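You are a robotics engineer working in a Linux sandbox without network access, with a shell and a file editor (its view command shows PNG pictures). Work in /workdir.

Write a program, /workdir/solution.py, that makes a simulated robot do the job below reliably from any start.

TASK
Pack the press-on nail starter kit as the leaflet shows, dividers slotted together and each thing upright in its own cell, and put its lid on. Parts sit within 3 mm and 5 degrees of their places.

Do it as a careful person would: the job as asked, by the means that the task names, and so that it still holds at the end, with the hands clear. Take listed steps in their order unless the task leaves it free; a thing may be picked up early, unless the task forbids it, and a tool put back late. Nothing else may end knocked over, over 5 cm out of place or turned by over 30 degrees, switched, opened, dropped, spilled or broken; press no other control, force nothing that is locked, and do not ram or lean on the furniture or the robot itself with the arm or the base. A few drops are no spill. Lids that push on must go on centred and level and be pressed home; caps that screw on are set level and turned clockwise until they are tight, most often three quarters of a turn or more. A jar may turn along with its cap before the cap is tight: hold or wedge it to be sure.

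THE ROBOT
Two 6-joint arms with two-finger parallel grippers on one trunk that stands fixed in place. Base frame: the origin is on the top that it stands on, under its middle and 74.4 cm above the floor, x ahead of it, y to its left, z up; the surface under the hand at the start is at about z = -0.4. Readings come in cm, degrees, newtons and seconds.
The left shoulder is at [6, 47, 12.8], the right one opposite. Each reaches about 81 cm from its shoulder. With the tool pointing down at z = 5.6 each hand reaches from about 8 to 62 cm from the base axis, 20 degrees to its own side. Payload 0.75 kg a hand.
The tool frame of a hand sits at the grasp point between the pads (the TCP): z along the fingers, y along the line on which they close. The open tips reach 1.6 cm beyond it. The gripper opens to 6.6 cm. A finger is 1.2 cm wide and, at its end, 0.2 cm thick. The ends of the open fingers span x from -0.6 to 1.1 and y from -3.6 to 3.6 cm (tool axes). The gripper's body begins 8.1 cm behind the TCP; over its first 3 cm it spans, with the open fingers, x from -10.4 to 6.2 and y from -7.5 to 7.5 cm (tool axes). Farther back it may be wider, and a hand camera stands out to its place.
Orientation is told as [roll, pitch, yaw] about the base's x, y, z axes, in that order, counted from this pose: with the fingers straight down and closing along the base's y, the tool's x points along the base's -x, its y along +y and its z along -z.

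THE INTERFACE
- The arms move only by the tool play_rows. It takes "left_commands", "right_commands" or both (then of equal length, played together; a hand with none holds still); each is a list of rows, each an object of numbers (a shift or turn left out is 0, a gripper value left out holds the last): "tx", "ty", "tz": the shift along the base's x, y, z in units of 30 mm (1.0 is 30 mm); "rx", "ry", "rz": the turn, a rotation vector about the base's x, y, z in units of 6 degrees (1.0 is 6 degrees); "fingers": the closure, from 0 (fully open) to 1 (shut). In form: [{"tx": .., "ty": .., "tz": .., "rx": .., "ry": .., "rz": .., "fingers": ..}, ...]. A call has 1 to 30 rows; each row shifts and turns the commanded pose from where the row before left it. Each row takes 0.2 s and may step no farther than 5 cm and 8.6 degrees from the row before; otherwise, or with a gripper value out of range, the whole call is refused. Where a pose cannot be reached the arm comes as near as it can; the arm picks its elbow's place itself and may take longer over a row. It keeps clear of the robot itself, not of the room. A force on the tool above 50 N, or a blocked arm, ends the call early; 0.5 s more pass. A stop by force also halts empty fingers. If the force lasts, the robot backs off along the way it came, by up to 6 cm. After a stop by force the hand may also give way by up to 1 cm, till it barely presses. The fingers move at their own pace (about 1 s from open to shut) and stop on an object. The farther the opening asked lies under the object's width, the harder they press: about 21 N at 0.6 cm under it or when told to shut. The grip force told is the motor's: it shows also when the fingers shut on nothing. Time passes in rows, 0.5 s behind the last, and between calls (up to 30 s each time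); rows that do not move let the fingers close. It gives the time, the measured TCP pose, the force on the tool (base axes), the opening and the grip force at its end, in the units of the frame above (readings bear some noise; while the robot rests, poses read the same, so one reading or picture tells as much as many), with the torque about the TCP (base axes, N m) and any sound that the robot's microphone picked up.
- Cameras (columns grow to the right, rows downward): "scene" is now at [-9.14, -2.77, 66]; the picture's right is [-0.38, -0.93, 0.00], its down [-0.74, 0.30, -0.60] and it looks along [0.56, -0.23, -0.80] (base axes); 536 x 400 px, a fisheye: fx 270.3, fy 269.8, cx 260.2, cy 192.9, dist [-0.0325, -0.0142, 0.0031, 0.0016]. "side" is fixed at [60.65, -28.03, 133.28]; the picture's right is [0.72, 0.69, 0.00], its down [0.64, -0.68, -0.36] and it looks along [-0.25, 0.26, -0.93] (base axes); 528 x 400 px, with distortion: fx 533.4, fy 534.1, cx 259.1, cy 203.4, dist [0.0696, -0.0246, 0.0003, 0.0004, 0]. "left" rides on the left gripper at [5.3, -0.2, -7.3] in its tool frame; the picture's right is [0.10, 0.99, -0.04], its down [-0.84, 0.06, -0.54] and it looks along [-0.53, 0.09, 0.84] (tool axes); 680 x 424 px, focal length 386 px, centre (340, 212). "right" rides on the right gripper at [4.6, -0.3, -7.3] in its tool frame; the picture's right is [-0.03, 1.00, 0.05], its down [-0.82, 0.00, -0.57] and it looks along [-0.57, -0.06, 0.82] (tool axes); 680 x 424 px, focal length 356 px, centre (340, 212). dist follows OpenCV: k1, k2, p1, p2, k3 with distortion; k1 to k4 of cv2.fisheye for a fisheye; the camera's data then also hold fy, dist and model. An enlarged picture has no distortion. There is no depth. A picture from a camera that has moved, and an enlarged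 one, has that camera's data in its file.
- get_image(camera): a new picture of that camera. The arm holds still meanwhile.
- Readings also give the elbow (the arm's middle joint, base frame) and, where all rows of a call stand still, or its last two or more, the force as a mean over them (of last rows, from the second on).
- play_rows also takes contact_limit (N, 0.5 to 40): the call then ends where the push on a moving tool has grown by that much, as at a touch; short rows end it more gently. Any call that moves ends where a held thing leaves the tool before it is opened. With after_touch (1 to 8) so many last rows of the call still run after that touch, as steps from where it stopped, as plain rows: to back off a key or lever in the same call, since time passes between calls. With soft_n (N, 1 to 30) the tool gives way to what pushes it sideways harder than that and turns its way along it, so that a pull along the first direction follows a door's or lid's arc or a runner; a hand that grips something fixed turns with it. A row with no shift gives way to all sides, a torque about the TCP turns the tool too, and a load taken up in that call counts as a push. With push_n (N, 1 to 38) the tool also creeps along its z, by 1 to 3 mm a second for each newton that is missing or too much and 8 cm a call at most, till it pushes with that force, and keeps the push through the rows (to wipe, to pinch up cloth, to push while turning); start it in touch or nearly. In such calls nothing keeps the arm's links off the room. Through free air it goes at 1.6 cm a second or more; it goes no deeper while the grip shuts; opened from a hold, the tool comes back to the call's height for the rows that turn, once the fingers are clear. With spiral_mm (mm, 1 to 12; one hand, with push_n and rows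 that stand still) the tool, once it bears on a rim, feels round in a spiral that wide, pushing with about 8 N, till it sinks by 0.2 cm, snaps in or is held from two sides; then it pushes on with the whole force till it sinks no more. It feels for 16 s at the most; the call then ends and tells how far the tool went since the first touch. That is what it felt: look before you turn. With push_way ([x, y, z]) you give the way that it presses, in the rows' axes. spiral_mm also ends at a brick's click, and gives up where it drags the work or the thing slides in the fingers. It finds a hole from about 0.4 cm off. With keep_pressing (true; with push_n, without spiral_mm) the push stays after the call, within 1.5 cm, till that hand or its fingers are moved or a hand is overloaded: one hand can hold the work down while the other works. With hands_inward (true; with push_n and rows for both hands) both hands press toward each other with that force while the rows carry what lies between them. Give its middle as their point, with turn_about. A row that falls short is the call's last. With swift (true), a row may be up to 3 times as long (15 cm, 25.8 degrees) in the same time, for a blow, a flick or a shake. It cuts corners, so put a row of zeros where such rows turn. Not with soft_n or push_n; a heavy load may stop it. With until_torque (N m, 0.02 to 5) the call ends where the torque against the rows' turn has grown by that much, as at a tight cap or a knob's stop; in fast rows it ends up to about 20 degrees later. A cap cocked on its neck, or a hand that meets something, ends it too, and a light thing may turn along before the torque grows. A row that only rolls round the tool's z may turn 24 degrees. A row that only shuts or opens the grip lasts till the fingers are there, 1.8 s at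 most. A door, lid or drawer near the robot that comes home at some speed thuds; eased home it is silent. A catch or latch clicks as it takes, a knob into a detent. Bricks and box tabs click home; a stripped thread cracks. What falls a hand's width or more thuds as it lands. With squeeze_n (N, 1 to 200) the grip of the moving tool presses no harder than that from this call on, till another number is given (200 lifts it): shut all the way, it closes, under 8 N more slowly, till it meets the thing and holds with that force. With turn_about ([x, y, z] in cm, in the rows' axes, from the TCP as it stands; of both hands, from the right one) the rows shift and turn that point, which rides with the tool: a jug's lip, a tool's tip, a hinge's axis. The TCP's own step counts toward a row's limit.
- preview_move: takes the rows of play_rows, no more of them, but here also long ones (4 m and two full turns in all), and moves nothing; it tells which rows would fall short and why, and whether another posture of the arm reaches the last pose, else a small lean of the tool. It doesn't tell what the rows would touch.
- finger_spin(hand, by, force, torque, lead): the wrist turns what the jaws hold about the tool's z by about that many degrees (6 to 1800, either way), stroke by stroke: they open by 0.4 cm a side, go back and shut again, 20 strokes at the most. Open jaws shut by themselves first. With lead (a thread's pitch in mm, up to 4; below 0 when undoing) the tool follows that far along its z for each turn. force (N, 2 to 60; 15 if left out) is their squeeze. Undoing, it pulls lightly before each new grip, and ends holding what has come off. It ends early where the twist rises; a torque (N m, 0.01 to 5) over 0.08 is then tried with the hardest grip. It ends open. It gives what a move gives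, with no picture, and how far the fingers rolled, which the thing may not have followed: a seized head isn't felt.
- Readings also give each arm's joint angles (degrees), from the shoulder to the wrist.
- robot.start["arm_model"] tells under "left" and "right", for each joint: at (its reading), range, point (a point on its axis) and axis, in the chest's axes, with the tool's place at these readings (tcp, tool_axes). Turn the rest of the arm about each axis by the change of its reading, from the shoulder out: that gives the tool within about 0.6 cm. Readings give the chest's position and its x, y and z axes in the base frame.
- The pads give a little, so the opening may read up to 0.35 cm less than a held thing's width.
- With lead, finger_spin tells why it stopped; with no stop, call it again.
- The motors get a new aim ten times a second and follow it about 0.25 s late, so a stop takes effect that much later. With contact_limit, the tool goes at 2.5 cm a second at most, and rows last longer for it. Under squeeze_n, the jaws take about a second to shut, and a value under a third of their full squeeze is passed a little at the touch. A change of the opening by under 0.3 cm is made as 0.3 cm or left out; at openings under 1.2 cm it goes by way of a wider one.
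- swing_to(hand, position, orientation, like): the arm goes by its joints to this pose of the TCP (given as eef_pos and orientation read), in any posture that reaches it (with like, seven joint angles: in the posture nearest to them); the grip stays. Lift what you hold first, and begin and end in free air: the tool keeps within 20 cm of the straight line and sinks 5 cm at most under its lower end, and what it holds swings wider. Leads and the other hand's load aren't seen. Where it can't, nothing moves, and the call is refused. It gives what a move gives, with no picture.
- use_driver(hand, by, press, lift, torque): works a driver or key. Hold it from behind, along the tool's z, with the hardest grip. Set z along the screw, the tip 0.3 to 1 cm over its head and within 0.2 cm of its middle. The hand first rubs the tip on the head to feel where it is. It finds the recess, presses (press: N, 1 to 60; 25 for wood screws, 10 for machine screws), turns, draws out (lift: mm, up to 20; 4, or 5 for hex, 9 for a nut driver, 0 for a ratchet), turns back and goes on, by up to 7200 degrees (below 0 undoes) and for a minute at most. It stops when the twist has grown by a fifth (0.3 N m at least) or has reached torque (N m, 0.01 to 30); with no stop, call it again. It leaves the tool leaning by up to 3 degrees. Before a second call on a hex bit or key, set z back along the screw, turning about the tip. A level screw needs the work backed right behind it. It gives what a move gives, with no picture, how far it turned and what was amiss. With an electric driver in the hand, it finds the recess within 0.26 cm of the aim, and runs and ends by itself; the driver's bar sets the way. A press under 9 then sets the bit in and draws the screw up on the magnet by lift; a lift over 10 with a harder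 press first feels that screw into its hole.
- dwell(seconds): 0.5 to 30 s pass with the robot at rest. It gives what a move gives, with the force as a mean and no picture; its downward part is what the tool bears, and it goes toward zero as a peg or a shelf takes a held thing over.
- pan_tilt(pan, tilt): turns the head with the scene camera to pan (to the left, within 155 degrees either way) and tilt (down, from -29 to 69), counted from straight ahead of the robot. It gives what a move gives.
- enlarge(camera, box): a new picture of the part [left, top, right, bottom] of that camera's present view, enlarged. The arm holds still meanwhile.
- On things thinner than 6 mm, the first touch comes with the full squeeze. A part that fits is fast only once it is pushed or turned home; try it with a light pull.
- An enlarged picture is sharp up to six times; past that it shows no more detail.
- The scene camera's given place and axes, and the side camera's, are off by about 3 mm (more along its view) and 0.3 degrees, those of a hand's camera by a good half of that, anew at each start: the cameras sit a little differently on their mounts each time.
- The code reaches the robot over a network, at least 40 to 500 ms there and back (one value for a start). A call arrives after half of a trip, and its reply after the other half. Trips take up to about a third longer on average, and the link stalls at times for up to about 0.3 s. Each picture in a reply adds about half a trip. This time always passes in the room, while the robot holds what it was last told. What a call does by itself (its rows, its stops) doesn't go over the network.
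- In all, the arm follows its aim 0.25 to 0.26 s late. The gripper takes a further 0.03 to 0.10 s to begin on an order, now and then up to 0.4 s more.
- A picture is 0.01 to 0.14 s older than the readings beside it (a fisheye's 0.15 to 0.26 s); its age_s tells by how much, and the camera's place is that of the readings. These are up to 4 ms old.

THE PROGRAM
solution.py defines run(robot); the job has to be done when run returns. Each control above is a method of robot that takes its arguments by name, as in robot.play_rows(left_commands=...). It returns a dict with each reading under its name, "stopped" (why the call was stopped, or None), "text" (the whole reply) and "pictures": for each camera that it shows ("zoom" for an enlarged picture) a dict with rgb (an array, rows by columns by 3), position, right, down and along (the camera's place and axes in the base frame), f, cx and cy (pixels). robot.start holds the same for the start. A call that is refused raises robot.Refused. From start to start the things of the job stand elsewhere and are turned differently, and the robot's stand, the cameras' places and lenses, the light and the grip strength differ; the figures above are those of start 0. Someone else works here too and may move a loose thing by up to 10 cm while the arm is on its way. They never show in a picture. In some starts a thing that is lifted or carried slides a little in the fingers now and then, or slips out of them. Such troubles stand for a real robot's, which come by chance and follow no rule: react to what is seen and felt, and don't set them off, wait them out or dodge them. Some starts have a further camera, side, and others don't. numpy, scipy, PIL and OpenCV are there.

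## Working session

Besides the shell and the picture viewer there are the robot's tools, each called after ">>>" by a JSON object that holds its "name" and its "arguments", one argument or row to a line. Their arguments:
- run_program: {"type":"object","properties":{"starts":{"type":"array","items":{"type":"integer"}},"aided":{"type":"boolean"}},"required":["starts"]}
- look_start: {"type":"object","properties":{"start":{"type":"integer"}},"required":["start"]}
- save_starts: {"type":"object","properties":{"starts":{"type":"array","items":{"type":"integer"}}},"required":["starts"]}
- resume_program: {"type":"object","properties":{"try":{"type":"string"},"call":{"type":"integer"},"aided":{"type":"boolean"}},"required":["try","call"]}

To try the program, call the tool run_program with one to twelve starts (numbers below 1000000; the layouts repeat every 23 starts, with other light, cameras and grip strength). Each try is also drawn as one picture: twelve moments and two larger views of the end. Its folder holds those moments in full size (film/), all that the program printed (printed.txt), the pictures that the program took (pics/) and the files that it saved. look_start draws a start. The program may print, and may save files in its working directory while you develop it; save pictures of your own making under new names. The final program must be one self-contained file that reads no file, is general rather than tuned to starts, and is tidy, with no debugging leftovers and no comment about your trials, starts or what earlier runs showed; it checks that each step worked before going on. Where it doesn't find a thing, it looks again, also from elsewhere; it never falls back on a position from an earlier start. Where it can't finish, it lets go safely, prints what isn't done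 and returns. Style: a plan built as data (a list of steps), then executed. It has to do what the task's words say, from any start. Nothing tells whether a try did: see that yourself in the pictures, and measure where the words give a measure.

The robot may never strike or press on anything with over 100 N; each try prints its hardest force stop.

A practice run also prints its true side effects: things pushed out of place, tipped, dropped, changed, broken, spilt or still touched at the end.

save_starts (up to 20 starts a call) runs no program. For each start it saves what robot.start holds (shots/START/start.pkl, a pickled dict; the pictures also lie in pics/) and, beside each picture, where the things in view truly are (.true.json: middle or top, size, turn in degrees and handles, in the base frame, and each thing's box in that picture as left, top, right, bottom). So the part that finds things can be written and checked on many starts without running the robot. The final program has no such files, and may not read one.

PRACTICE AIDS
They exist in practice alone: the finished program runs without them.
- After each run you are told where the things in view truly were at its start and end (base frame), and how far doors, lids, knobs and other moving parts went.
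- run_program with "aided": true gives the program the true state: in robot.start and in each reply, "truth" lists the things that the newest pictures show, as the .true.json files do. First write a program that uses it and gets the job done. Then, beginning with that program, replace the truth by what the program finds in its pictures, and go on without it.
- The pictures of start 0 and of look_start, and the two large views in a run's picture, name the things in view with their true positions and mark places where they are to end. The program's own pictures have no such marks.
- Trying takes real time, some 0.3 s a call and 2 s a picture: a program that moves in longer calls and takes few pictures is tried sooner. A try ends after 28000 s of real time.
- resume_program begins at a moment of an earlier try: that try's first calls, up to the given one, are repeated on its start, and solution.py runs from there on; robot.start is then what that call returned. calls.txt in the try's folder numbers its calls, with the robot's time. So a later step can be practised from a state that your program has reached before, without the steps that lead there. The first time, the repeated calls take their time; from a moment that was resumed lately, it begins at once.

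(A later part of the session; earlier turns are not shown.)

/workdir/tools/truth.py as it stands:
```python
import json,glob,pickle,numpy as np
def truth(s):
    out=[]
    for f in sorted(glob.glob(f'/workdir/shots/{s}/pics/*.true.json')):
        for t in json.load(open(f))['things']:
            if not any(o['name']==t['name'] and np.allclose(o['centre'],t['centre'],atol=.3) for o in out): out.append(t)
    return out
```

>>> {"name": "run_program", "arguments": {
  "starts": [0],
  "aided": true
}}

```text
start 0: the program ran to its end; ended at 6 s after 16 calls; force stops 0; side effects: none; picture: runs/004_start0/film.png
truly, at the start (base frame, cm): starter kit box middle [34.3, 2.1, 2.7], turned -92.0 degrees; long divider middle [28.4, 27.1, 1.7], turned 65.0 degrees; short divider middle [31.6, 21.0, 1.7], turned -74.0 degrees; upper tier middle [20.2, -21.1, 1.6], turned 85.0 degrees; short divider middle [38.6, 30.9, 1.7], turned -104.0 degrees; short divider middle [35.9, 20.0, 1.7], turned 76.0 degrees; bow lid middle [32.5, -25.5, 2.0], turned 76.0 degrees; mini glue bottle middle [47.2, 14.2, 2.7], turned -104.0 degrees; mini oil bottle middle [45.1, 24.8, 2.7], turned -123.0 degrees; mini buffer block middle [39.6, 23.1, 2.7], turned -14.0 degrees; mini lotion bottle middle [51.5, 31.8, 2.7], turned -104.0 degrees; base coat bottle middle [39.4, 16.9, 2.7], turned -102.0 degrees; top coat bottle middle [60.9, 21.2, 2.2], turned -153.0 degrees; mini remover bottle middle [50.1, 25.9, 2.7], turned -104.0 degrees; glitter vial middle [48.7, 19.6, 2.7], turned -119.0 degrees; nail case middle [21.6, 11.1, 1.1], turned 74.0 degrees
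truly, at the end (base frame, cm): starter kit box middle [34.3, 2.1, 2.7], turned -92.0 degrees; long divider middle [28.4, 27.1, 1.7], turned 65.0 degrees; short divider middle [31.6, 21.0, 1.7], turned -74.0 degrees; upper tier middle [20.2, -21.1, 1.6], turned 85.0 degrees; short divider middle [38.6, 30.9, 1.7], turned -104.0 degrees; short divider middle [35.9, 20.0, 1.7], turned 76.0 degrees; bow lid middle [32.5, -25.5, 2.0], turned 76.0 degrees; mini glue bottle middle [47.2, 14.2, 2.7], turned -104.0 degrees; mini oil bottle middle [45.1, 24.8, 2.7], turned -123.0 degrees; mini buffer block middle [39.6, 23.1, 2.7], turned -14.0 degrees; mini lotion bottle middle [51.5, 31.8, 2.7], turned -104.0 degrees; base coat bottle middle [39.4, 16.9, 2.7], turned -102.0 degrees; top coat bottle middle [60.9, 21.2, 2.2], turned -153.0 degrees; mini remover bottle middle [50.1, 25.9, 2.7], turned -104.0 degrees; glitter vial middle [48.7, 19.6, 2.7], turned -119.0 degrees; nail case middle [21.6, 11.1, 1.1], turned 74.0 degrees
-55.7, 'age_s': 0.188, 'rgb': (536, 536, 3)}
{'position': array([-7.87, -0.  , 67.11]), 'right': array([-2.e-04, -1.e+00,  0.e+00]), 'down': array([-7.068e-01,  1.000e-04, -7.074e-01]), 'along': array([ 7.074e-01, -1.000e-04, -7.068e-01]), 'f': 1269.4, 'cx': 379.0, 'cy': -273.3, 'age_s': 0.182, 'rgb': (536, 536, 3)}
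4.70 times; it has an f, cx and cy of its own
[{'name': 'starter kit box', 'centre': [34.3, 2.1, 2.7], 'size': [17.9, 9.2, 6.2], 'yaw': -92.0, 'tilt': 0, 'foot_top_z': [-0.4, 5.8]}, {'name': 'long divider', 'centre': [28.4, 27.1, 1.7], 'size': [17.0, 0.2, 3.0], 'yaw': 65.0, 'tilt': 0, 'foot_top_z': [0.1, 3.2]}, {'name': 'short divider', 'centre': [31.6, 21.0, 1.7], 'size': [8.3, 0.2, 3.0], 'yaw': -74.0, 'tilt': 0, 'foot_top_z': [0.1, 3.2]}, {'name': 'upper tier', 'centre': [20.2, -21.1, 1.6], 'size': [17.9, 9.2, 2.9], 'yaw': 85.0, 'tilt': 0, 'foot_top_z': [0.2, 3.1]}, {'name': 'short divider', 'centre': [38.6, 30.9, 1.7], 'size': [8.3, 0.2, 3.0], 'yaw': -104.0, 'tilt': 0, 'foot_top_z': [0.1, 3.2]}, {'name': 'short divider', 'centre': [35.9, 20.0, 1.7], 'size': [8.3, 0.2, 3.0], 'yaw': 76.0, 'tilt': 0, 'foot_top_z': [0.1, 3.2]}, {'name': 'bow lid', 'centre': [32.5, -25.5, 2.0], 'size': [18.6, 10.0, 3.7], 'yaw': 76.0, 'tilt': 0, 'foot_top_z': [0.2, 3.9]}, {'name': 'mini glue bottle', 'centre': [47.2, 14.2, 2.7], 'size': [2.8, 2.8, 5.2], 'yaw': -104.0, 'tilt': 0, 'foot_top_z': [0.1, 5.3]}, {'name': 'mini oil bottle', 'centre': [45.1, 24.8, 2.7], 'size': [2.9, 2.9, 5.2], 'yaw': -123.0, 'tilt': 0, 'foot_top_z': [0.1, 5.3]}, {'name': 'mini buffer block', 'centre': [39.6, 23.1, 2.7], 'size': [2.6, 2.6, 5.2], 'yaw': -14.0, 'tilt': 0, 'foot_top_z': [0.1, 5.3]}, {'name': 'mini lotion bottle', 'centre': [51.5, 31.8, 2.7], 'size': [3.2, 3.2, 5.2], 'yaw': -104.0, 'tilt': 0, 'foot_top_z': [0.1, 5.3]}, {'name': 'base coat bottle', 'centre': [39.4, 16.9, 2.7], 'size': [3.0, 3.0, 5.2], 'yaw': -102.0, 'tilt': 0, 'foot_top_z': [0.1, 5.3]}, {'name': 'top coat bottle', 'centre': [60.9, 21.2, 2.2], 'size': [3.0, 3.0, 5.2], 'yaw': -153.0, 'tilt': 0, 'foot_top_z': [-0.4, 4.8]}, {'name': 'mini remover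 bottle', 'centre': [50.1, 25.9, 2.7], 'size': [3.2, 3.2, 5.2], 'yaw': -104.0, 'tilt': 0, 'foot_top_z': [0.1, 5.3]}, {'name': 'glitter vial', 'centre': [48.7, 19.6, 2.7], 'size': [2.7, 2.7, 5.2], 'yaw': -119.0, 'tilt': 0, 'foot_top_z': [0.1, 5.3]}, {'name': 'nail case', 'centre': [21.6, 11.1, 1.1], 'size': [7.0, 4.9, 1.8], 'yaw': 74.0, 'tilt': 0, 'foot_top_z': [0.2, 2.0]}]
```

```bash
cd /workdir/runs/004_start0; ls . pics film; head -c 4000 printed.txt | cut -c1-250; cat calls.txt | cut -c1-200
```

```text
.:
calls.txt
film
film.png
log.pkl
pics
printed.txt
solution.py

film:
00_0s.png
01_0s.png
02_0s.png
03_4s.png
04_4s.png
05_4s.png
06_4s.png
07_4s.png
08_4s.png
09_6s.png
10_6s.png
11_6s.png

pics:
000_left.json
000_left.png
000_right.json
000_right.png
000_scene.json
000_scene.png
000_side.json
000_side.png
003_scene.json
003_scene.png
004_zoom.json
004_zoom.png
005_zoom.json
005_zoom.png
006_zoom.json
006_zoom.png
007_zoom.json
007_zoom.png
008_zoom.json
008_zoom.png
009_zoom.json
009_zoom.png
010_zoom.json
010_zoom.png
011_zoom.json
011_zoom.png
012_zoom.json
012_zoom.png
013_zoom.json
013_zoom.png
014_zoom.json
014_zoom.png
015_zoom.json
015_zoom.png
016_zoom.json
016_zoom.png
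clock: 2.2
left_eef_pos: [25.88, 36.7, 32.17]
left_orientation: [0.4, 0.8, -0.3]
left_wrist_force: [1.8, -1.9, 2.9]
left_ft_torque: [-0.08, -0.03, 0.07]
left_gripper_width: 6.61
left_grasp_force: 0.0
left_joint angles: [27.4, -22.2, 0.0, 94.2, 0.0, 109.0, 27.1]
left_elbow: [0.79, 49.69, 42.8]
right_eef_pos: [25.78, -36.4, 32.27]
right_orientation: [0.0, 0.4, 0.4]
right_wrist_force: [1.8, 2.2, 4.0]
right_ft_torque: [-0.01, -0.01, -0.09]
right_gripper_width: 6.61
right_grasp_force: 0.1
right_joint angles: [28.0, -22.4, 0.0, 94.0, 0.2, 108.7, 27.6]
right_elbow: [0.8, -49.78, 42.81]
left joints allow a turn about the tool's z of: [200.0, -140.0]
right joints allow a turn about the tool's z of: [140.0, -200.0]
chest position: [-0.0, 0.01, 12.8]
chest axes: [[1.0, 0.0, 0.0], [0.0, 1.0, 0.0], [0.0, 0.0, 1.0]]
head pan, tilt: [-22.0, 53.1]
dict_keys([])
clock: 3.5
left_eef_pos: [25.8, 36.76, 32.17]
left_orientation: [0.5, 0.9, -0.4]
left_wrist_force: [1.8, -2.4, 1.8]
left_ft_torque: [-0.05, -0.03, 0.04]
left_gripper_width: 6.61
left_grasp_force: 0.1
left_joint angles: [27.4, -22.3, 0.0, 94.2, 0.0, 109.1, 26.9]
left_elbow: [0.79, 49.69, 42.8]
right_eef_pos: [25.73, -36.44, 32.26]
right_orientation: [-0.1, 0.5, 0.5]
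right_wrist_force: [2.1, 1.7, 2.9]
right_ft_torque: [-0.02, -0.05, -0.09]
right_gripper_width: 6.61
right_grasp_force: 0.0
right_joint angles: [28.0, -22.4, 0.0, 94.1, 0.2, 108.8, 27.5]
right_elbow: [0.8, -49.78, 42.81]
chest position: [-0.0, 0.01, 12.8]
chest axes: [[1.0, 0.0, 0.0], [0.0, 1.0, 0.0], [0.0, 0.0, 1.0]]
head pan, tilt: [0.0, 45.0]
dict_keys([])
taken
{'position': array([-7.87, -0.  , 67.11]), 'right': array([-2.e-04, -1.e+00,  0.e+00]), 'down': array([-7.068e-01,  1.000e-04, -7.074e-01]), 'along': array([ 7.074e-01, -1.000e-04, -7.068e-01]), 'f': 850.7, 'cx': 257.8, 'cy': 312.5, 'age_s': 0.2, 'rg
{'position': array([-7.87, -0.  , 67.11]), 'right': array([-2.e-04, -1.e+00,  0.e+00]), 'down': array([-7.068e-01,  1.000e-04, -7.074e-01]), 'along': array([ 7.074e-01, -1.000e-04, -7.068e-01]), 'f': 1752.5, 'cx': 424.9, 'cy': 442.8, 'age_s': 0.184, 
{'position': array([-7.87, -0.  , 67.11]), 'right': array([-2.e-04, -1.e+00,  0.e+00]), 'down': array([-7.068e-01,  1.000e-04, -7.074e-01]), 'along': array([ 7.074e-01, -1.000e-04, -7.068e-01]), 'f': 1749.6, 'cx': 93.6, 'cy': 442.9, 'age_s': 0.201, '
{'position': array([-7.87, -0.  , 67.11]), 'right': array([-2.e-04, -1.e+00,  0.e+00]), 'down': array([-7.068e-01,  1.000e-04, -7.074e-01]), 'along': array([ 7.074e-01, -1.000e-04, -7.068e-01]), 'f': 1773.2, 'cx': 418.1, 'cy': 294.0, 'age_s': 0.185, 
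{'position': array([-7.87, -0.  , 67.11]), 'right': array([-2.e-04, -1.e+00,  0.e+00]), 'down': array([-7.068e-01,  1.000e-04, -7.074e-01]), 'along': array([ 7.074e-01, -1.000e-04, -7.068e-01]), 'f': 1770.3, 'cx': 106.5, 'cy': 294.5, 'age_s': 0.203, 
{'position': array([-7.87, -0.  , 67.11]), 'right': array([-2.e-04, -1.e+00,  0.e+00]), 'down': array([-7.068e-01,  1.000e-04, -7.074e-01]), 'along': array([ 7.074e-01, -1.000e-04, -7.068e-01]), 'f': 1528.0, 'cx': 317.3, 'cy': -56.0, 'age_s': 0.197, 
{'position': array([-7.87, -0.  , 67.11]), 'right': array([-2.e-04, -1.e+00,  0.e+00]), 'down': array([-7.068e-01,  1.000e-04, -7.074e-01]), 'along': array([ 7.074e-01, -1.000e-04, -7.068e-01]), 'f': 1999.5, 'cx': 330.1, 'cy': -141.6, 'age_s': 0.181,
{'position': array([-7.87, -0.  , 67.11]), 'right': array([-2.e-04, -1.e+00,  0.e+00]), 'down': array([-7.068e-01,  1.000e-04, -7.074e-01]), 'along': array([ 7.074e-01, -1.000e-04, -7.068e-01]), 'f': 1248.2, 'cx': 772.3, 'cy': -107.3, 'age_s': 0.208,
{'position': array([-7.87, -0.  , 67.11]), 'right': array([-2.e-04, -1.e+00,  0.e+00]), 'down': array([-7.068e-01,  1.000e-04, -7.074e-01]), 'along': array([ 7.074e-01, -1.000e-04, -7.068e-01]), 'f': 1999.5, 'cx': 839.6, 'cy': -173.2
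1 2.2 s play_rows
2 3.5 s pan_tilt
3 3.6 s get_image
4 3.8 s enlarge
5 4.0 s enlarge
6 4.1 s enlarge
7 4.3 s enlarge
8 4.4 s enlarge
9 4.6 s enlarge
10 4.7 s enlarge
11 4.9 s enlarge
12 5.0 s enlarge
13 5.2 s enlarge
14 5.3 s enlarge
15 5.5 s enlarge
16 5.7 s enlarge
```

View /workdir/runs/004_start0/film.png

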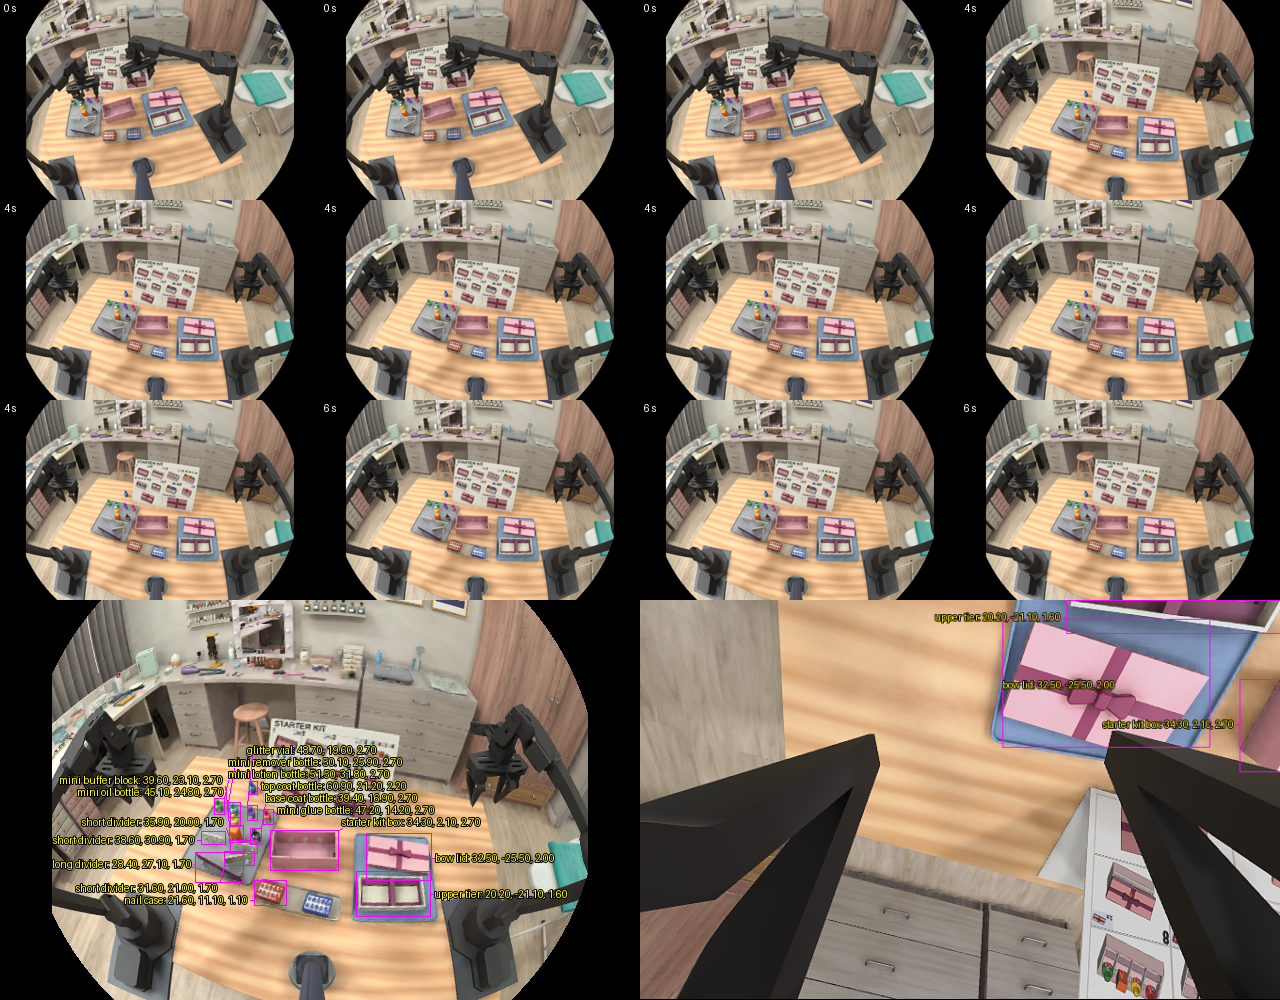

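```bash
cd /workdir; cat > tools/mont.py <<'E'
import sys,cv2,numpy as np
def mont(ims,cols,scale=1.0,labels=None):
    ims=[cv2.resize(i,None,fx=scale,fy=scale,interpolation=cv2.INTER_AREA if scale<1 else cv2.INTER_CUBIC) for i in ims]
    h=max(i.shape[0] for i in ims); w=max(i.shape[1] for i in ims)
    rows=(len(ims)+cols-1)//cols
    out=np.zeros((rows*h,cols*w,3),np.uint8)
    for k,i in enumerate(ims):
        out[k//cols*h:k//cols*h+i.shape[0],k%cols*w:k%cols*w+i.shape[1]]=i
        if labels:
            cv2.putText(out,str(labels[k]),(k%cols*w+4,k//cols*h+14),0,.45,(0,0,0),3)
            cv2.putText(out,str(labels[k]),(k%cols*w+4,k//cols*h+14),0,.45,(0,255,255),1)
    return out
if __name__=='__main__':
    cols=int(sys.argv[1]); sc=float(sys.argv[2]); fs=sys.argv[3:]
    cv2.imwrite('/workdir/pics/m.png',mont([cv2.imread(f) for f in fs],cols,sc,[f.split('/')[-1][:-4] for f in fs]))
E
python3 tools/mont.py 2 1.3 runs/004_start0/pics/00[5-8]_zoom.png
```

```text
(no output)
```

View /workdir/pics/m.png

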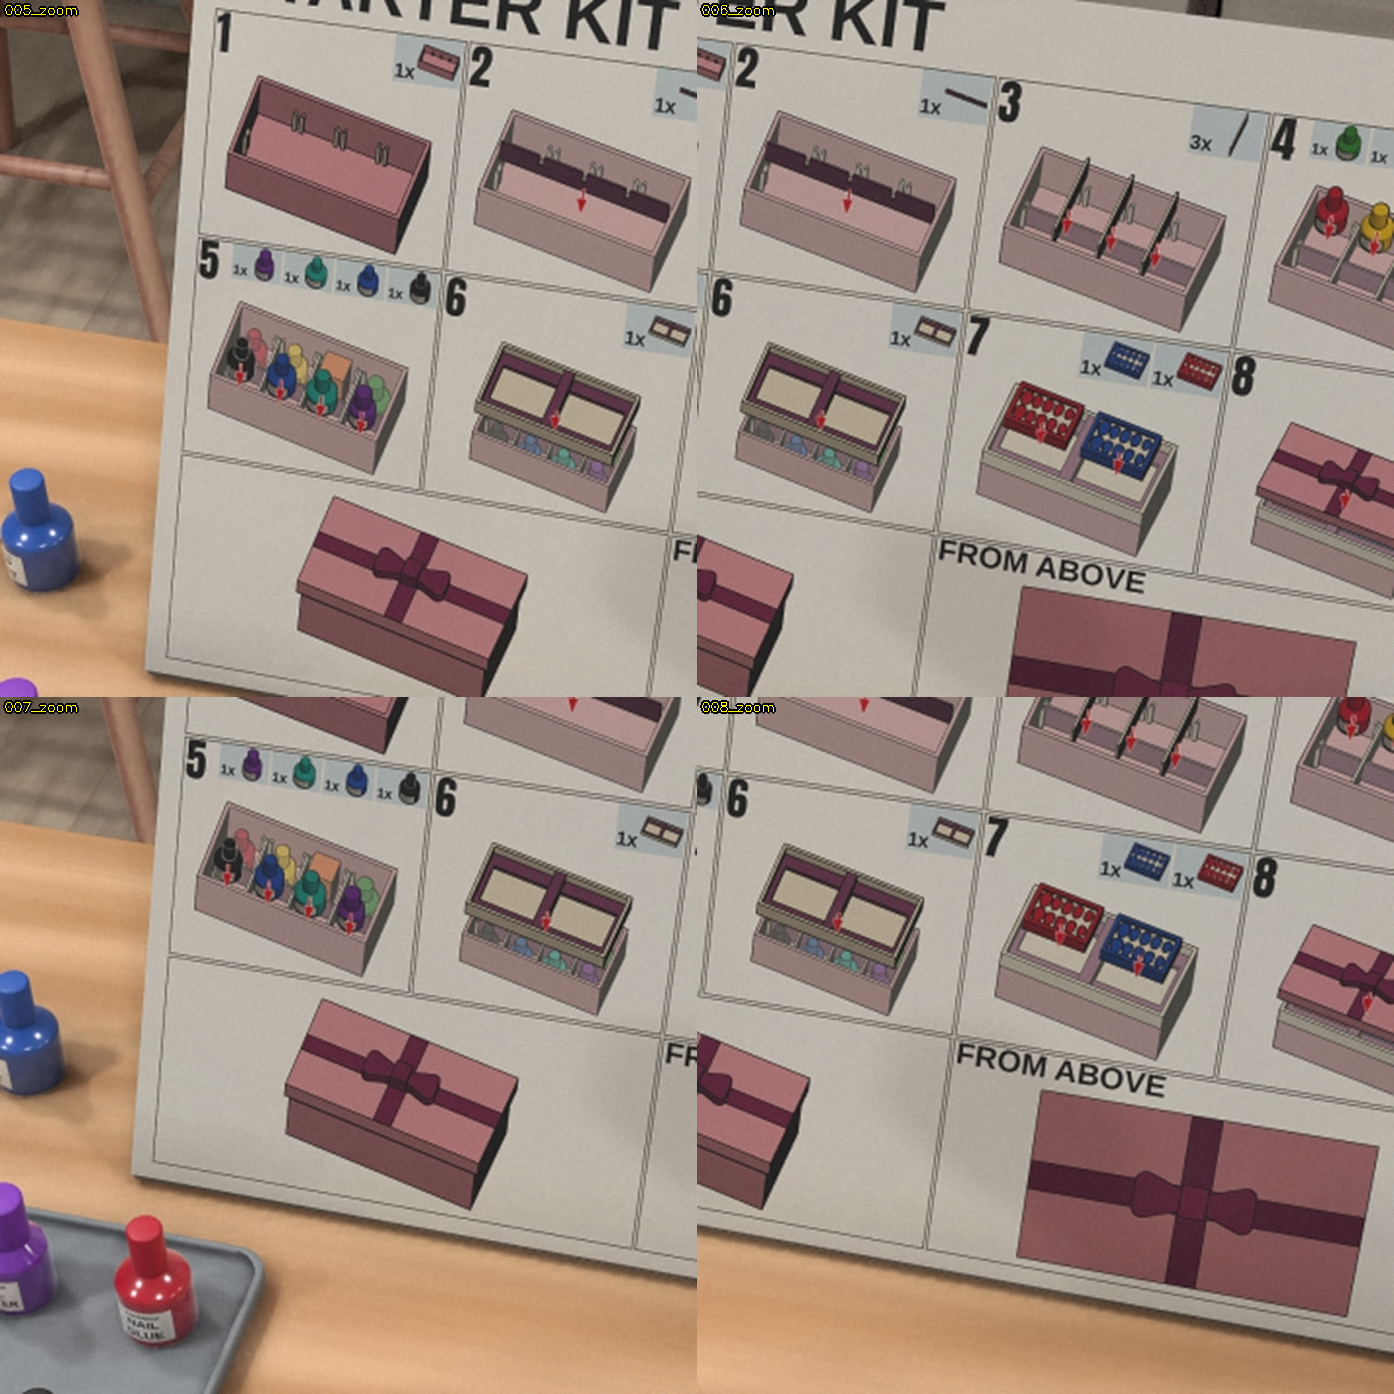

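```bash
cd /workdir; python3 tools/mont.py 3 1.0 runs/004_start0/pics/009_zoom.png runs/004_start0/pics/01[0-6]_zoom.png runs/004_start0/pics/004_zoom.png
```

```text
(no output)
```

View /workdir/pics/m.png

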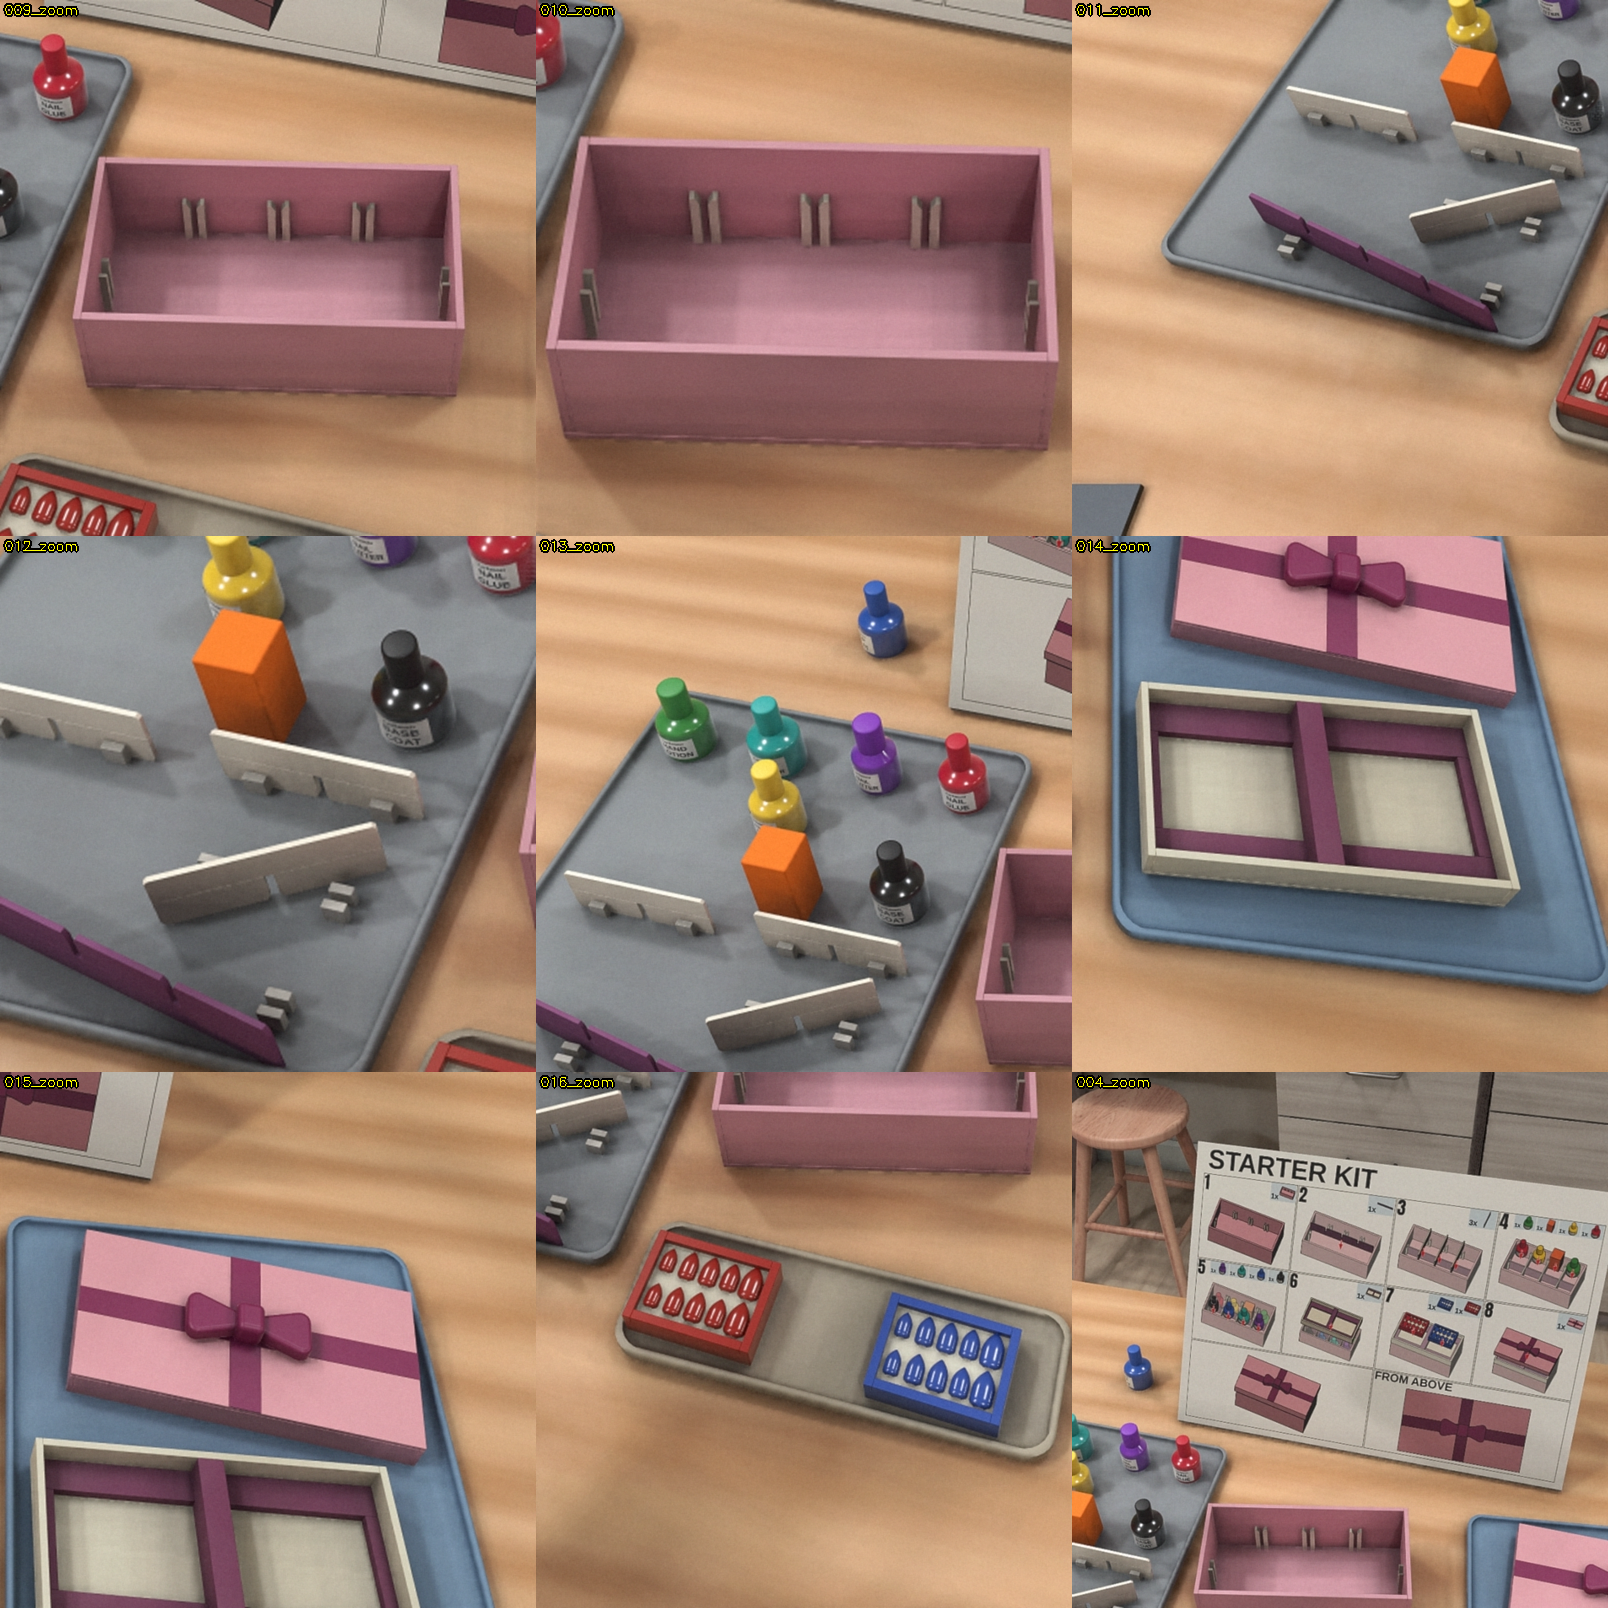

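```bash
cd /workdir; python3 - <<'E'
import sys; sys.path.insert(0,'tools')
from truth import *
L=np.array([6,47]);R=np.array([6,-47])
for s in range(23):
    T=truth(s); g=lambda n:[t for t in T if t['name']==n]
    d=pickle.load(open(f'shots/{s}/start.pkl','rb'))
    b=g('starter kit box')[0]; c=np.array(b['centre'][:2])
    f=lambda t:f"({t['centre'][0]:.0f},{t['centre'][1]:.0f},{t['yaw']:.0f})"
    far=max([t for t in T if 'bottle' in t['name'] or 'vial' in t['name'] or 'block' in t['name']],key=lambda t:np.linalg.norm(t['centre'][:2]-L))
    print(s,len(T),'side' in d['pictures'],'box',f(b),b['size'],b['foot_top_z'][0],f"dL {np.linalg.norm(c-L):.0f} dR {np.linalg.norm(c-R):.0f}",'far',f(far),f"{np.linalg.norm(far['centre'][:2]-L):.0f}",'long',*map(f,g('long divider')),'tier',*map(f,g('upper tier')),'lid',*map(f,g('bow lid')),'case',*map(f,g('nail case')))
import re
for s in list(range(0,38,3)):
    d=pickle.load(open(f'shots/{s}/start.pkl','rb'))
    from scipy.spatial.transform import Rotation as Ro
    o=[]
    for h in('left','right'):
        Rt=Ro.from_euler('xyz',d[h+'_orientation'],degrees=True).as_matrix()@np.diag([-1,1,-1])
        p=d['pictures'][h]
        o+=[np.round(Rt.T@(p['position']-d[h+'_eef_pos']),1),np.round(Rt.T@p['along'],2),p['f'],p['rgb'].shape[:2]]
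    print(s,*o,d['pictures']['scene']['f'],d['pictures']['scene']['rgb'].shape[:2],'side' in d['pictures'])
E
```

```text
0 16 True box (34,2,-92) [17.9, 9.2, 6.2] -0.4 dL 53 dR 57 far (61,21,-153) 61 long (28,27,65) tier (20,-21,85) lid (32,-26,76) case (22,11,74)
1 16 True box (32,-2,-100) [18.4, 9.5, 6.4] -0.2 dL 56 dR 52 far (62,15,-120) 64 long (25,22,84) tier (31,-30,75) lid (19,-25,87) case (20,6,74)
2 16 True box (34,-2,-77) [18.1, 9.4, 6.3] -0.4 dL 57 dR 53 far (49,28,113) 47 long (17,18,102) tier (30,-32,106) lid (43,-27,-86) case (20,-2,101)
3 16 True box (31,-1,-94) [17.7, 9.1, 6.1] -0.3 dL 54 dR 52 far (51,23,44) 51 long (21,22,-94) tier (37,-29,93) lid (24,-31,87) case (18,3,-87)
4 16 True box (39,-8,-89) [17.9, 9.2, 6.2] -0.9 dL 64 dR 51 far (58,20,-176) 58 long (25,18,96) tier (49,-33,107) lid (36,-39,92) case (24,-13,74)
5 16 True box (28,-3,-96) [18.8, 9.7, 6.5] -0.8 dL 54 dR 50 far (44,22,-118) 45 long (14,18,92) tier (38,-27,96) lid (25,-28,-75) case (16,-9,102)
6 16 True box (33,-4,-92) [18.1, 9.3, 6.3] -0.9 dL 58 dR 50 far (48,25,-155) 47 long (18,21,90) tier (35,-28,89) lid (23,-28,97) case (17,3,85)
7 16 True box (34,5,-93) [17.9, 9.3, 6.2] -0.7 dL 51 dR 59 far (53,28,72) 51 long (23,27,87) tier (41,-21,84) lid (26,-21,88) case (21,11,92)
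8 16 True box (36,-10,-107) [18.4, 9.5, 6.4] -0.7 dL 64 dR 48 far (56,19,-137) 57 long (22,15,93) tier (42,-37,-70) lid (29,-38,96) case (20,-3,-92)
9 16 True box (30,-3,-106) [17.9, 9.2, 6.2] -0.7 dL 55 dR 50 far (50,21,-106) 51 long (21,25,77) tier (26,-27,-95) lid (14,-25,84) case (14,6,-102)
10 16 True box (33,3,-85) [18.2, 9.4, 6.3] -0.7 dL 51 dR 57 far (52,28,-105) 50 long (20,27,90) tier (26,-21,-92) lid (39,-21,-88) case (18,-2,90)
11 16 True box (32,-3,-79) [17.6, 9.1, 6.1] -0.4 dL 56 dR 51 far (48,26,140) 47 long (15,15,104) tier (45,-28,102) lid (34,-29,102) case (22,-14,114)
12 16 True box (34,3,-62) [18.0, 9.3, 6.3] -0.5 dL 53 dR 57 far (52,35,-88) 48 long (19,25,101) tier (46,-24,104) lid (35,-26,104) case (23,-2,-88)
13 16 True box (39,1,-93) [18.9, 9.7, 6.6] -0.5 dL 56 dR 58 far (64,24,-71) 62 long (29,25,81) tier (26,-26,-89) lid (40,-25,-94) case (25,6,-101)
14 16 True box (31,-1,-108) [18.3, 9.5, 6.4] -0.9 dL 54 dR 52 far (56,25,-97) 55 long (20,23,89) tier (37,-24,84) lid (24,-25,89) case (17,-5,-88)
15 16 True box (34,-5,-104) [18.7, 9.7, 6.5] -0.2 dL 59 dR 50 far (46,10,-101) 55 long (26,21,79) tier (23,-27,88) lid (36,-30,-98) case (16,-6,-97)
16 16 True box (38,-14,-81) [18.3, 9.4, 6.3] 0.0 dL 69 dR 46 far (58,11,-87) 63 long (28,13,82) tier (44,-38,91) lid (30,-38,87) case (22,-19,88)
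17 16 True box (30,1,-81) [18.2, 9.4, 6.3] -0.3 dL 52 dR 53 far (46,28,161) 44 long (16,20,106) tier (44,-24,-82) lid (32,-26,103) case (22,-10,102)
18 16 True box (34,-5,-90) [19.0, 9.8, 6.6] -1.0 dL 59 dR 51 far (52,24,-97) 51 long (18,18,-85) tier (40,-30,93) lid (27,-31,92) case (18,-1,95)
19 16 True box (34,-3,-108) [18.0, 9.3, 6.2] -0.2 dL 57 dR 52 far (58,19,-96) 59 long (26,22,81) tier (22,-27,-96) lid (37,-28,-99) case (21,4,89)
20 16 True box (31,1,-93) [18.6, 9.6, 6.5] -0.2 dL 52 dR 54 far (48,30,175) 46 long (17,23,99) tier (39,-24,104) lid (26,-25,99) case (18,6,-83)
21 16 True box (26,-2,-102) [18.9, 9.7, 6.5] -0.4 dL 53 dR 49 far (45,24,114) 45 long (14,21,91) tier (33,-25,91) lid (20,-27,91) case (12,-8,92)
22 16 True box (31,1,-109) [17.7, 9.2, 6.2] -0.7 dL 52 dR 54 far (56,19,100) 57 long (24,24,77) tier (34,-27,83) lid (18,-26,82) case (17,-3,78)
0 [ 5.3 -0.3 -7.4] [-0.53  0.09  0.84] 386.1 (424, 680) [ 4.6 -0.2 -7.3] [-0.57 -0.06  0.82] 355.5 (424, 680) 270.3 (400, 536) True
3 [ 4.9 -0.9 -7.4] [-0.55  0.    0.84] 364.5 (424, 680) [ 5.   0.1 -7.2] [-0.56 -0.02  0.83] 339.4 (424, 680) 270.2 (400, 536) True
6 [ 5.2 -0.8 -7.6] [-0.57  0.09  0.82] 353.0 (424, 680) [ 5.1  0.2 -7. ] [-0.52 -0.05  0.85] 349.6 (424, 680) 252.0 (400, 536) True
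9 [ 5.2  0.1 -7.3] [-0.57 -0.02  0.82] 315.1 (424, 680) [ 5.   0.8 -7.1] [-0.55 -0.03  0.83] 365.9 (424, 680) 250.8 (400, 536) True
12 [ 5.1 -0.3 -7.5] [-0.59 -0.03  0.81] 337.5 (424, 680) [ 4.8  0.4 -7.4] [-0.56 -0.07  0.83] 380.4 (424, 680) 261.3 (400, 536) True
15 [ 5.1 -0.2 -7.2] [-0.58 -0.01  0.81] 338.0 (424, 680) [ 4.9  0.9 -7.2] [-0.56 -0.01  0.83] 387.0 (424, 680) 260.3 (400, 536) True
18 [ 5.  -0.2 -7.4] [-0.62  0.06  0.78] 365.2 (424, 680) [ 4.6  0.6 -7.5] [-0.59  0.04  0.81] 332.5 (424, 680) 260.7 (400, 536) True
21 [ 5.2  0.  -7.7] [-0.57  0.09  0.82] 311.2 (424, 680) [ 4.6  0.3 -7.2] [-0.51 -0.06  0.86] 337.1 (424, 680) 251.4 (400, 536) True
24 [ 4.6  0.3 -7.4] [-0.52 -0.02  0.85] 313.7 (424, 680) [ 5.1  0.  -7.4] [-0.58 -0.07  0.81] 319.4 (424, 680) 271.6 (400, 536) True
27 [ 5.  -0.4 -7.1] [-0.55 -0.03  0.84] 360.4 (424, 680) [ 4.8  0.3 -7.5] [-0.56 -0.03  0.83] 315.4 (424, 680) 263.5 (400, 536) True
30 [ 4.7 -0.7 -7.4] [-0.61  0.08  0.79] 374.3 (424, 680) [ 4.8  0.9 -7.5] [-0.55 -0.01  0.84] 328.4 (424, 680) 264.2 (400, 536) True
33 [ 5.   0.2 -7.3] [-0.52 -0.    0.85] 381.0 (424, 680) [ 4.9 -0.1 -7.3] [-0.53 -0.01  0.85] 327.4 (424, 680) 265.8 (400, 536) True
36 [ 4.7 -0.3 -7.5] [-0.6   0.07  0.8 ] 353.1 (424, 680) [ 4.5  0.3 -7.2] [-0.59 -0.01  0.81] 329.9 (424, 680) 262.8 (400, 536) True
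```

```bash
cd /workdir; mkdir -p src; cat > src/dbg.py <<'E'

# ---- development wrapper: logs every call
import pickle as _pk, time as _tm
class _Rec:
    def __init__(s, robot):
        s._r=robot; s.Refused=robot.Refused; s.start=robot.start; s.log=[('start',{},s._strip(robot.start))]; s.t0=_tm.time()
    def _strip(s,r):
        d={k:v for k,v in r.items() if k!='pictures'}
        d['pictures']={c:{a:b for a,b in p.items() if a!='rgb'} for c,p in r.get('pictures',{}).items()}
        return d
    def __getattr__(s,name):
        f=getattr(s._r,name)
        def g(**kw):
            try: r=f(**kw)
            except s.Refused as e:
                s.log.append((name,kw,{'refused':str(e)})); raise
            d=s._strip(r); d['wall']=_tm.time()-s.t0
            s.log.append((name,kw,d)); return r
        return g
_run=run
def run(robot):
    rec=_Rec(robot)
    try: _run(rec)
    finally:
        _pk.dump(rec.log,open('log.pkl','wb')); print('wall',round(_tm.time()-rec.t0),'calls',len(rec.log))
E
cat > src/ex_base.py <<'E'
import numpy as np, cv2
from scipy.spatial.transform import Rotation as Rot
DOWN=np.diag([-1.,1,-1])
def tool(yaw=0,tilt=0):
    return Rot.from_euler('yz',[-tilt,yaw],degrees=True).as_matrix()@DOWN
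class Arm:
    def __init__(s,robot,h):
        s.robot=robot;s.h=h;s.read(robot.start); s.cp=s.p.copy(); s.cR=s.R.copy()
    def read(s,r):
        s.r=r; s.p=np.array(r[s.h+'_eef_pos']); s.R=Rot.from_euler('xyz',r[s.h+'_orientation'],degrees=True).as_matrix()@DOWN
        s.F=np.array(r[s.h+'_wrist_force']); s.w=r[s.h+'_gripper_width']
    def rows(s,rows,**kw):
        r=s.robot.play_rows(**{s.h+'_commands':rows},**kw); s.read(r); return r
    def rel(s,d,w=(0,0,0),step=3.5,hold=0,**kw):
        d=np.array(d,float);w=np.array(w,float)
        n=int(max(1,np.ceil(np.linalg.norm(d)/step),np.ceil(np.linalg.norm(w)/7)))
        row=dict(zip(['tx','ty','tz','rx','ry','rz'],map(float,np.r_[d/3/n,w/6/n])))
        return s.rows([row]*n+[{'tx':0.}]*hold,**kw)
    def go(s,p,R,**kw):
        return s.rel(np.array(p)-s.p,Rot.from_matrix(R@s.R.T).as_rotvec(degrees=True),**kw)
    def grip(s,c,**kw): return s.rows([{'fingers':c}],**kw)
def fish(p,P):
    R=np.array([p['right'],p['down'],p['along']]); q=(np.array(P,float)-p['position'])@R.T
    K=np.array([[p['f'],0,p['cx']],[0,p['fy'],p['cy']],[0,0,1]])
    return cv2.fisheye.distortPoints((q[:2]/q[2]).reshape(1,1,2),K,np.array(p['dist']))[0,0]
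def zoom(robot,p,P,w):
    u,v=fish(p,P); u=np.clip(u,w,536-w); v=np.clip(v,w,400-w)
    return robot.enlarge(camera='scene',box=[int(u-w),int(v-w),int(u+w),int(v+w)])
E
cat > src/ex2.py <<'E'
def run(robot):
    L,R=Arm(robot,'left'),Arm(robot,'right')
    L.go([24,38,30],tool()); R.go([24,-38,30],tool())
    robot.pan_tilt(pan=0,tilt=55)
    r=robot.get_image(camera='scene'); p=r['pictures']['scene']
    b=np.array([t for t in r['truth'] if 'box' in t['name']][0]['centre'])
    zoom(robot,p,b,42)
    for d,yaw,tilt in [((0,0,14),0,0),((0,0,8),0,0),((2,3,8),-30,0),((0,0,8),-90,0),((0,0,8),-90,20),((0,0,8),-135,0),((0,0,8),-180,0),((0,-4,8),0,20),((0,4,8),45,0),((0,0,8),0,0)]:
        if abs(Rot.from_matrix(tool(yaw,tilt)@L.R.T).magnitude())>2.5: L.go(b+d,tool(-90,0))
        r=L.go(b+d,tool(yaw,tilt),hold=3); print(d,yaw,tilt,(L.p-b-d).round(2),r['left_orientation'],r['stopped'],L.F)
        robot.get_image(camera='left')
        if yaw in(0,-90,-180) and tilt==0 and d[2]==8: zoom(robot,p,b+[0,0,10],75)
    for ax in range(3):
        for sg in (1,-1):
            for i in range(8):
                p0=L.p.copy(); L.rel(np.eye(3)[ax]*0.1*sg); print(ax,sg,(L.p-p0).round(2),L.r['left_orientation'],L.F)
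            robot.get_image(camera='left')
    for c in (.4,.7,1):
        L.grip(c); print(L.w); robot.get_image(camera='left')
    r=robot.enlarge(camera='left',box=[240,60,440,260]); print(r['text'],r['pictures']['zoom']['rgb'].shape)
    R.go(b+[0,-22,10],tool(90,30),hold=3); robot.get_image(camera='right')
    L.go(b+[0,0,8],tool(-90,0)); robot.get_image(camera='right')
    L.grip(0);robot.get_image(camera='right')
E
cat src/ex_base.py src/ex2.py src/dbg.py > solution.py
```

```text
(no output)
```

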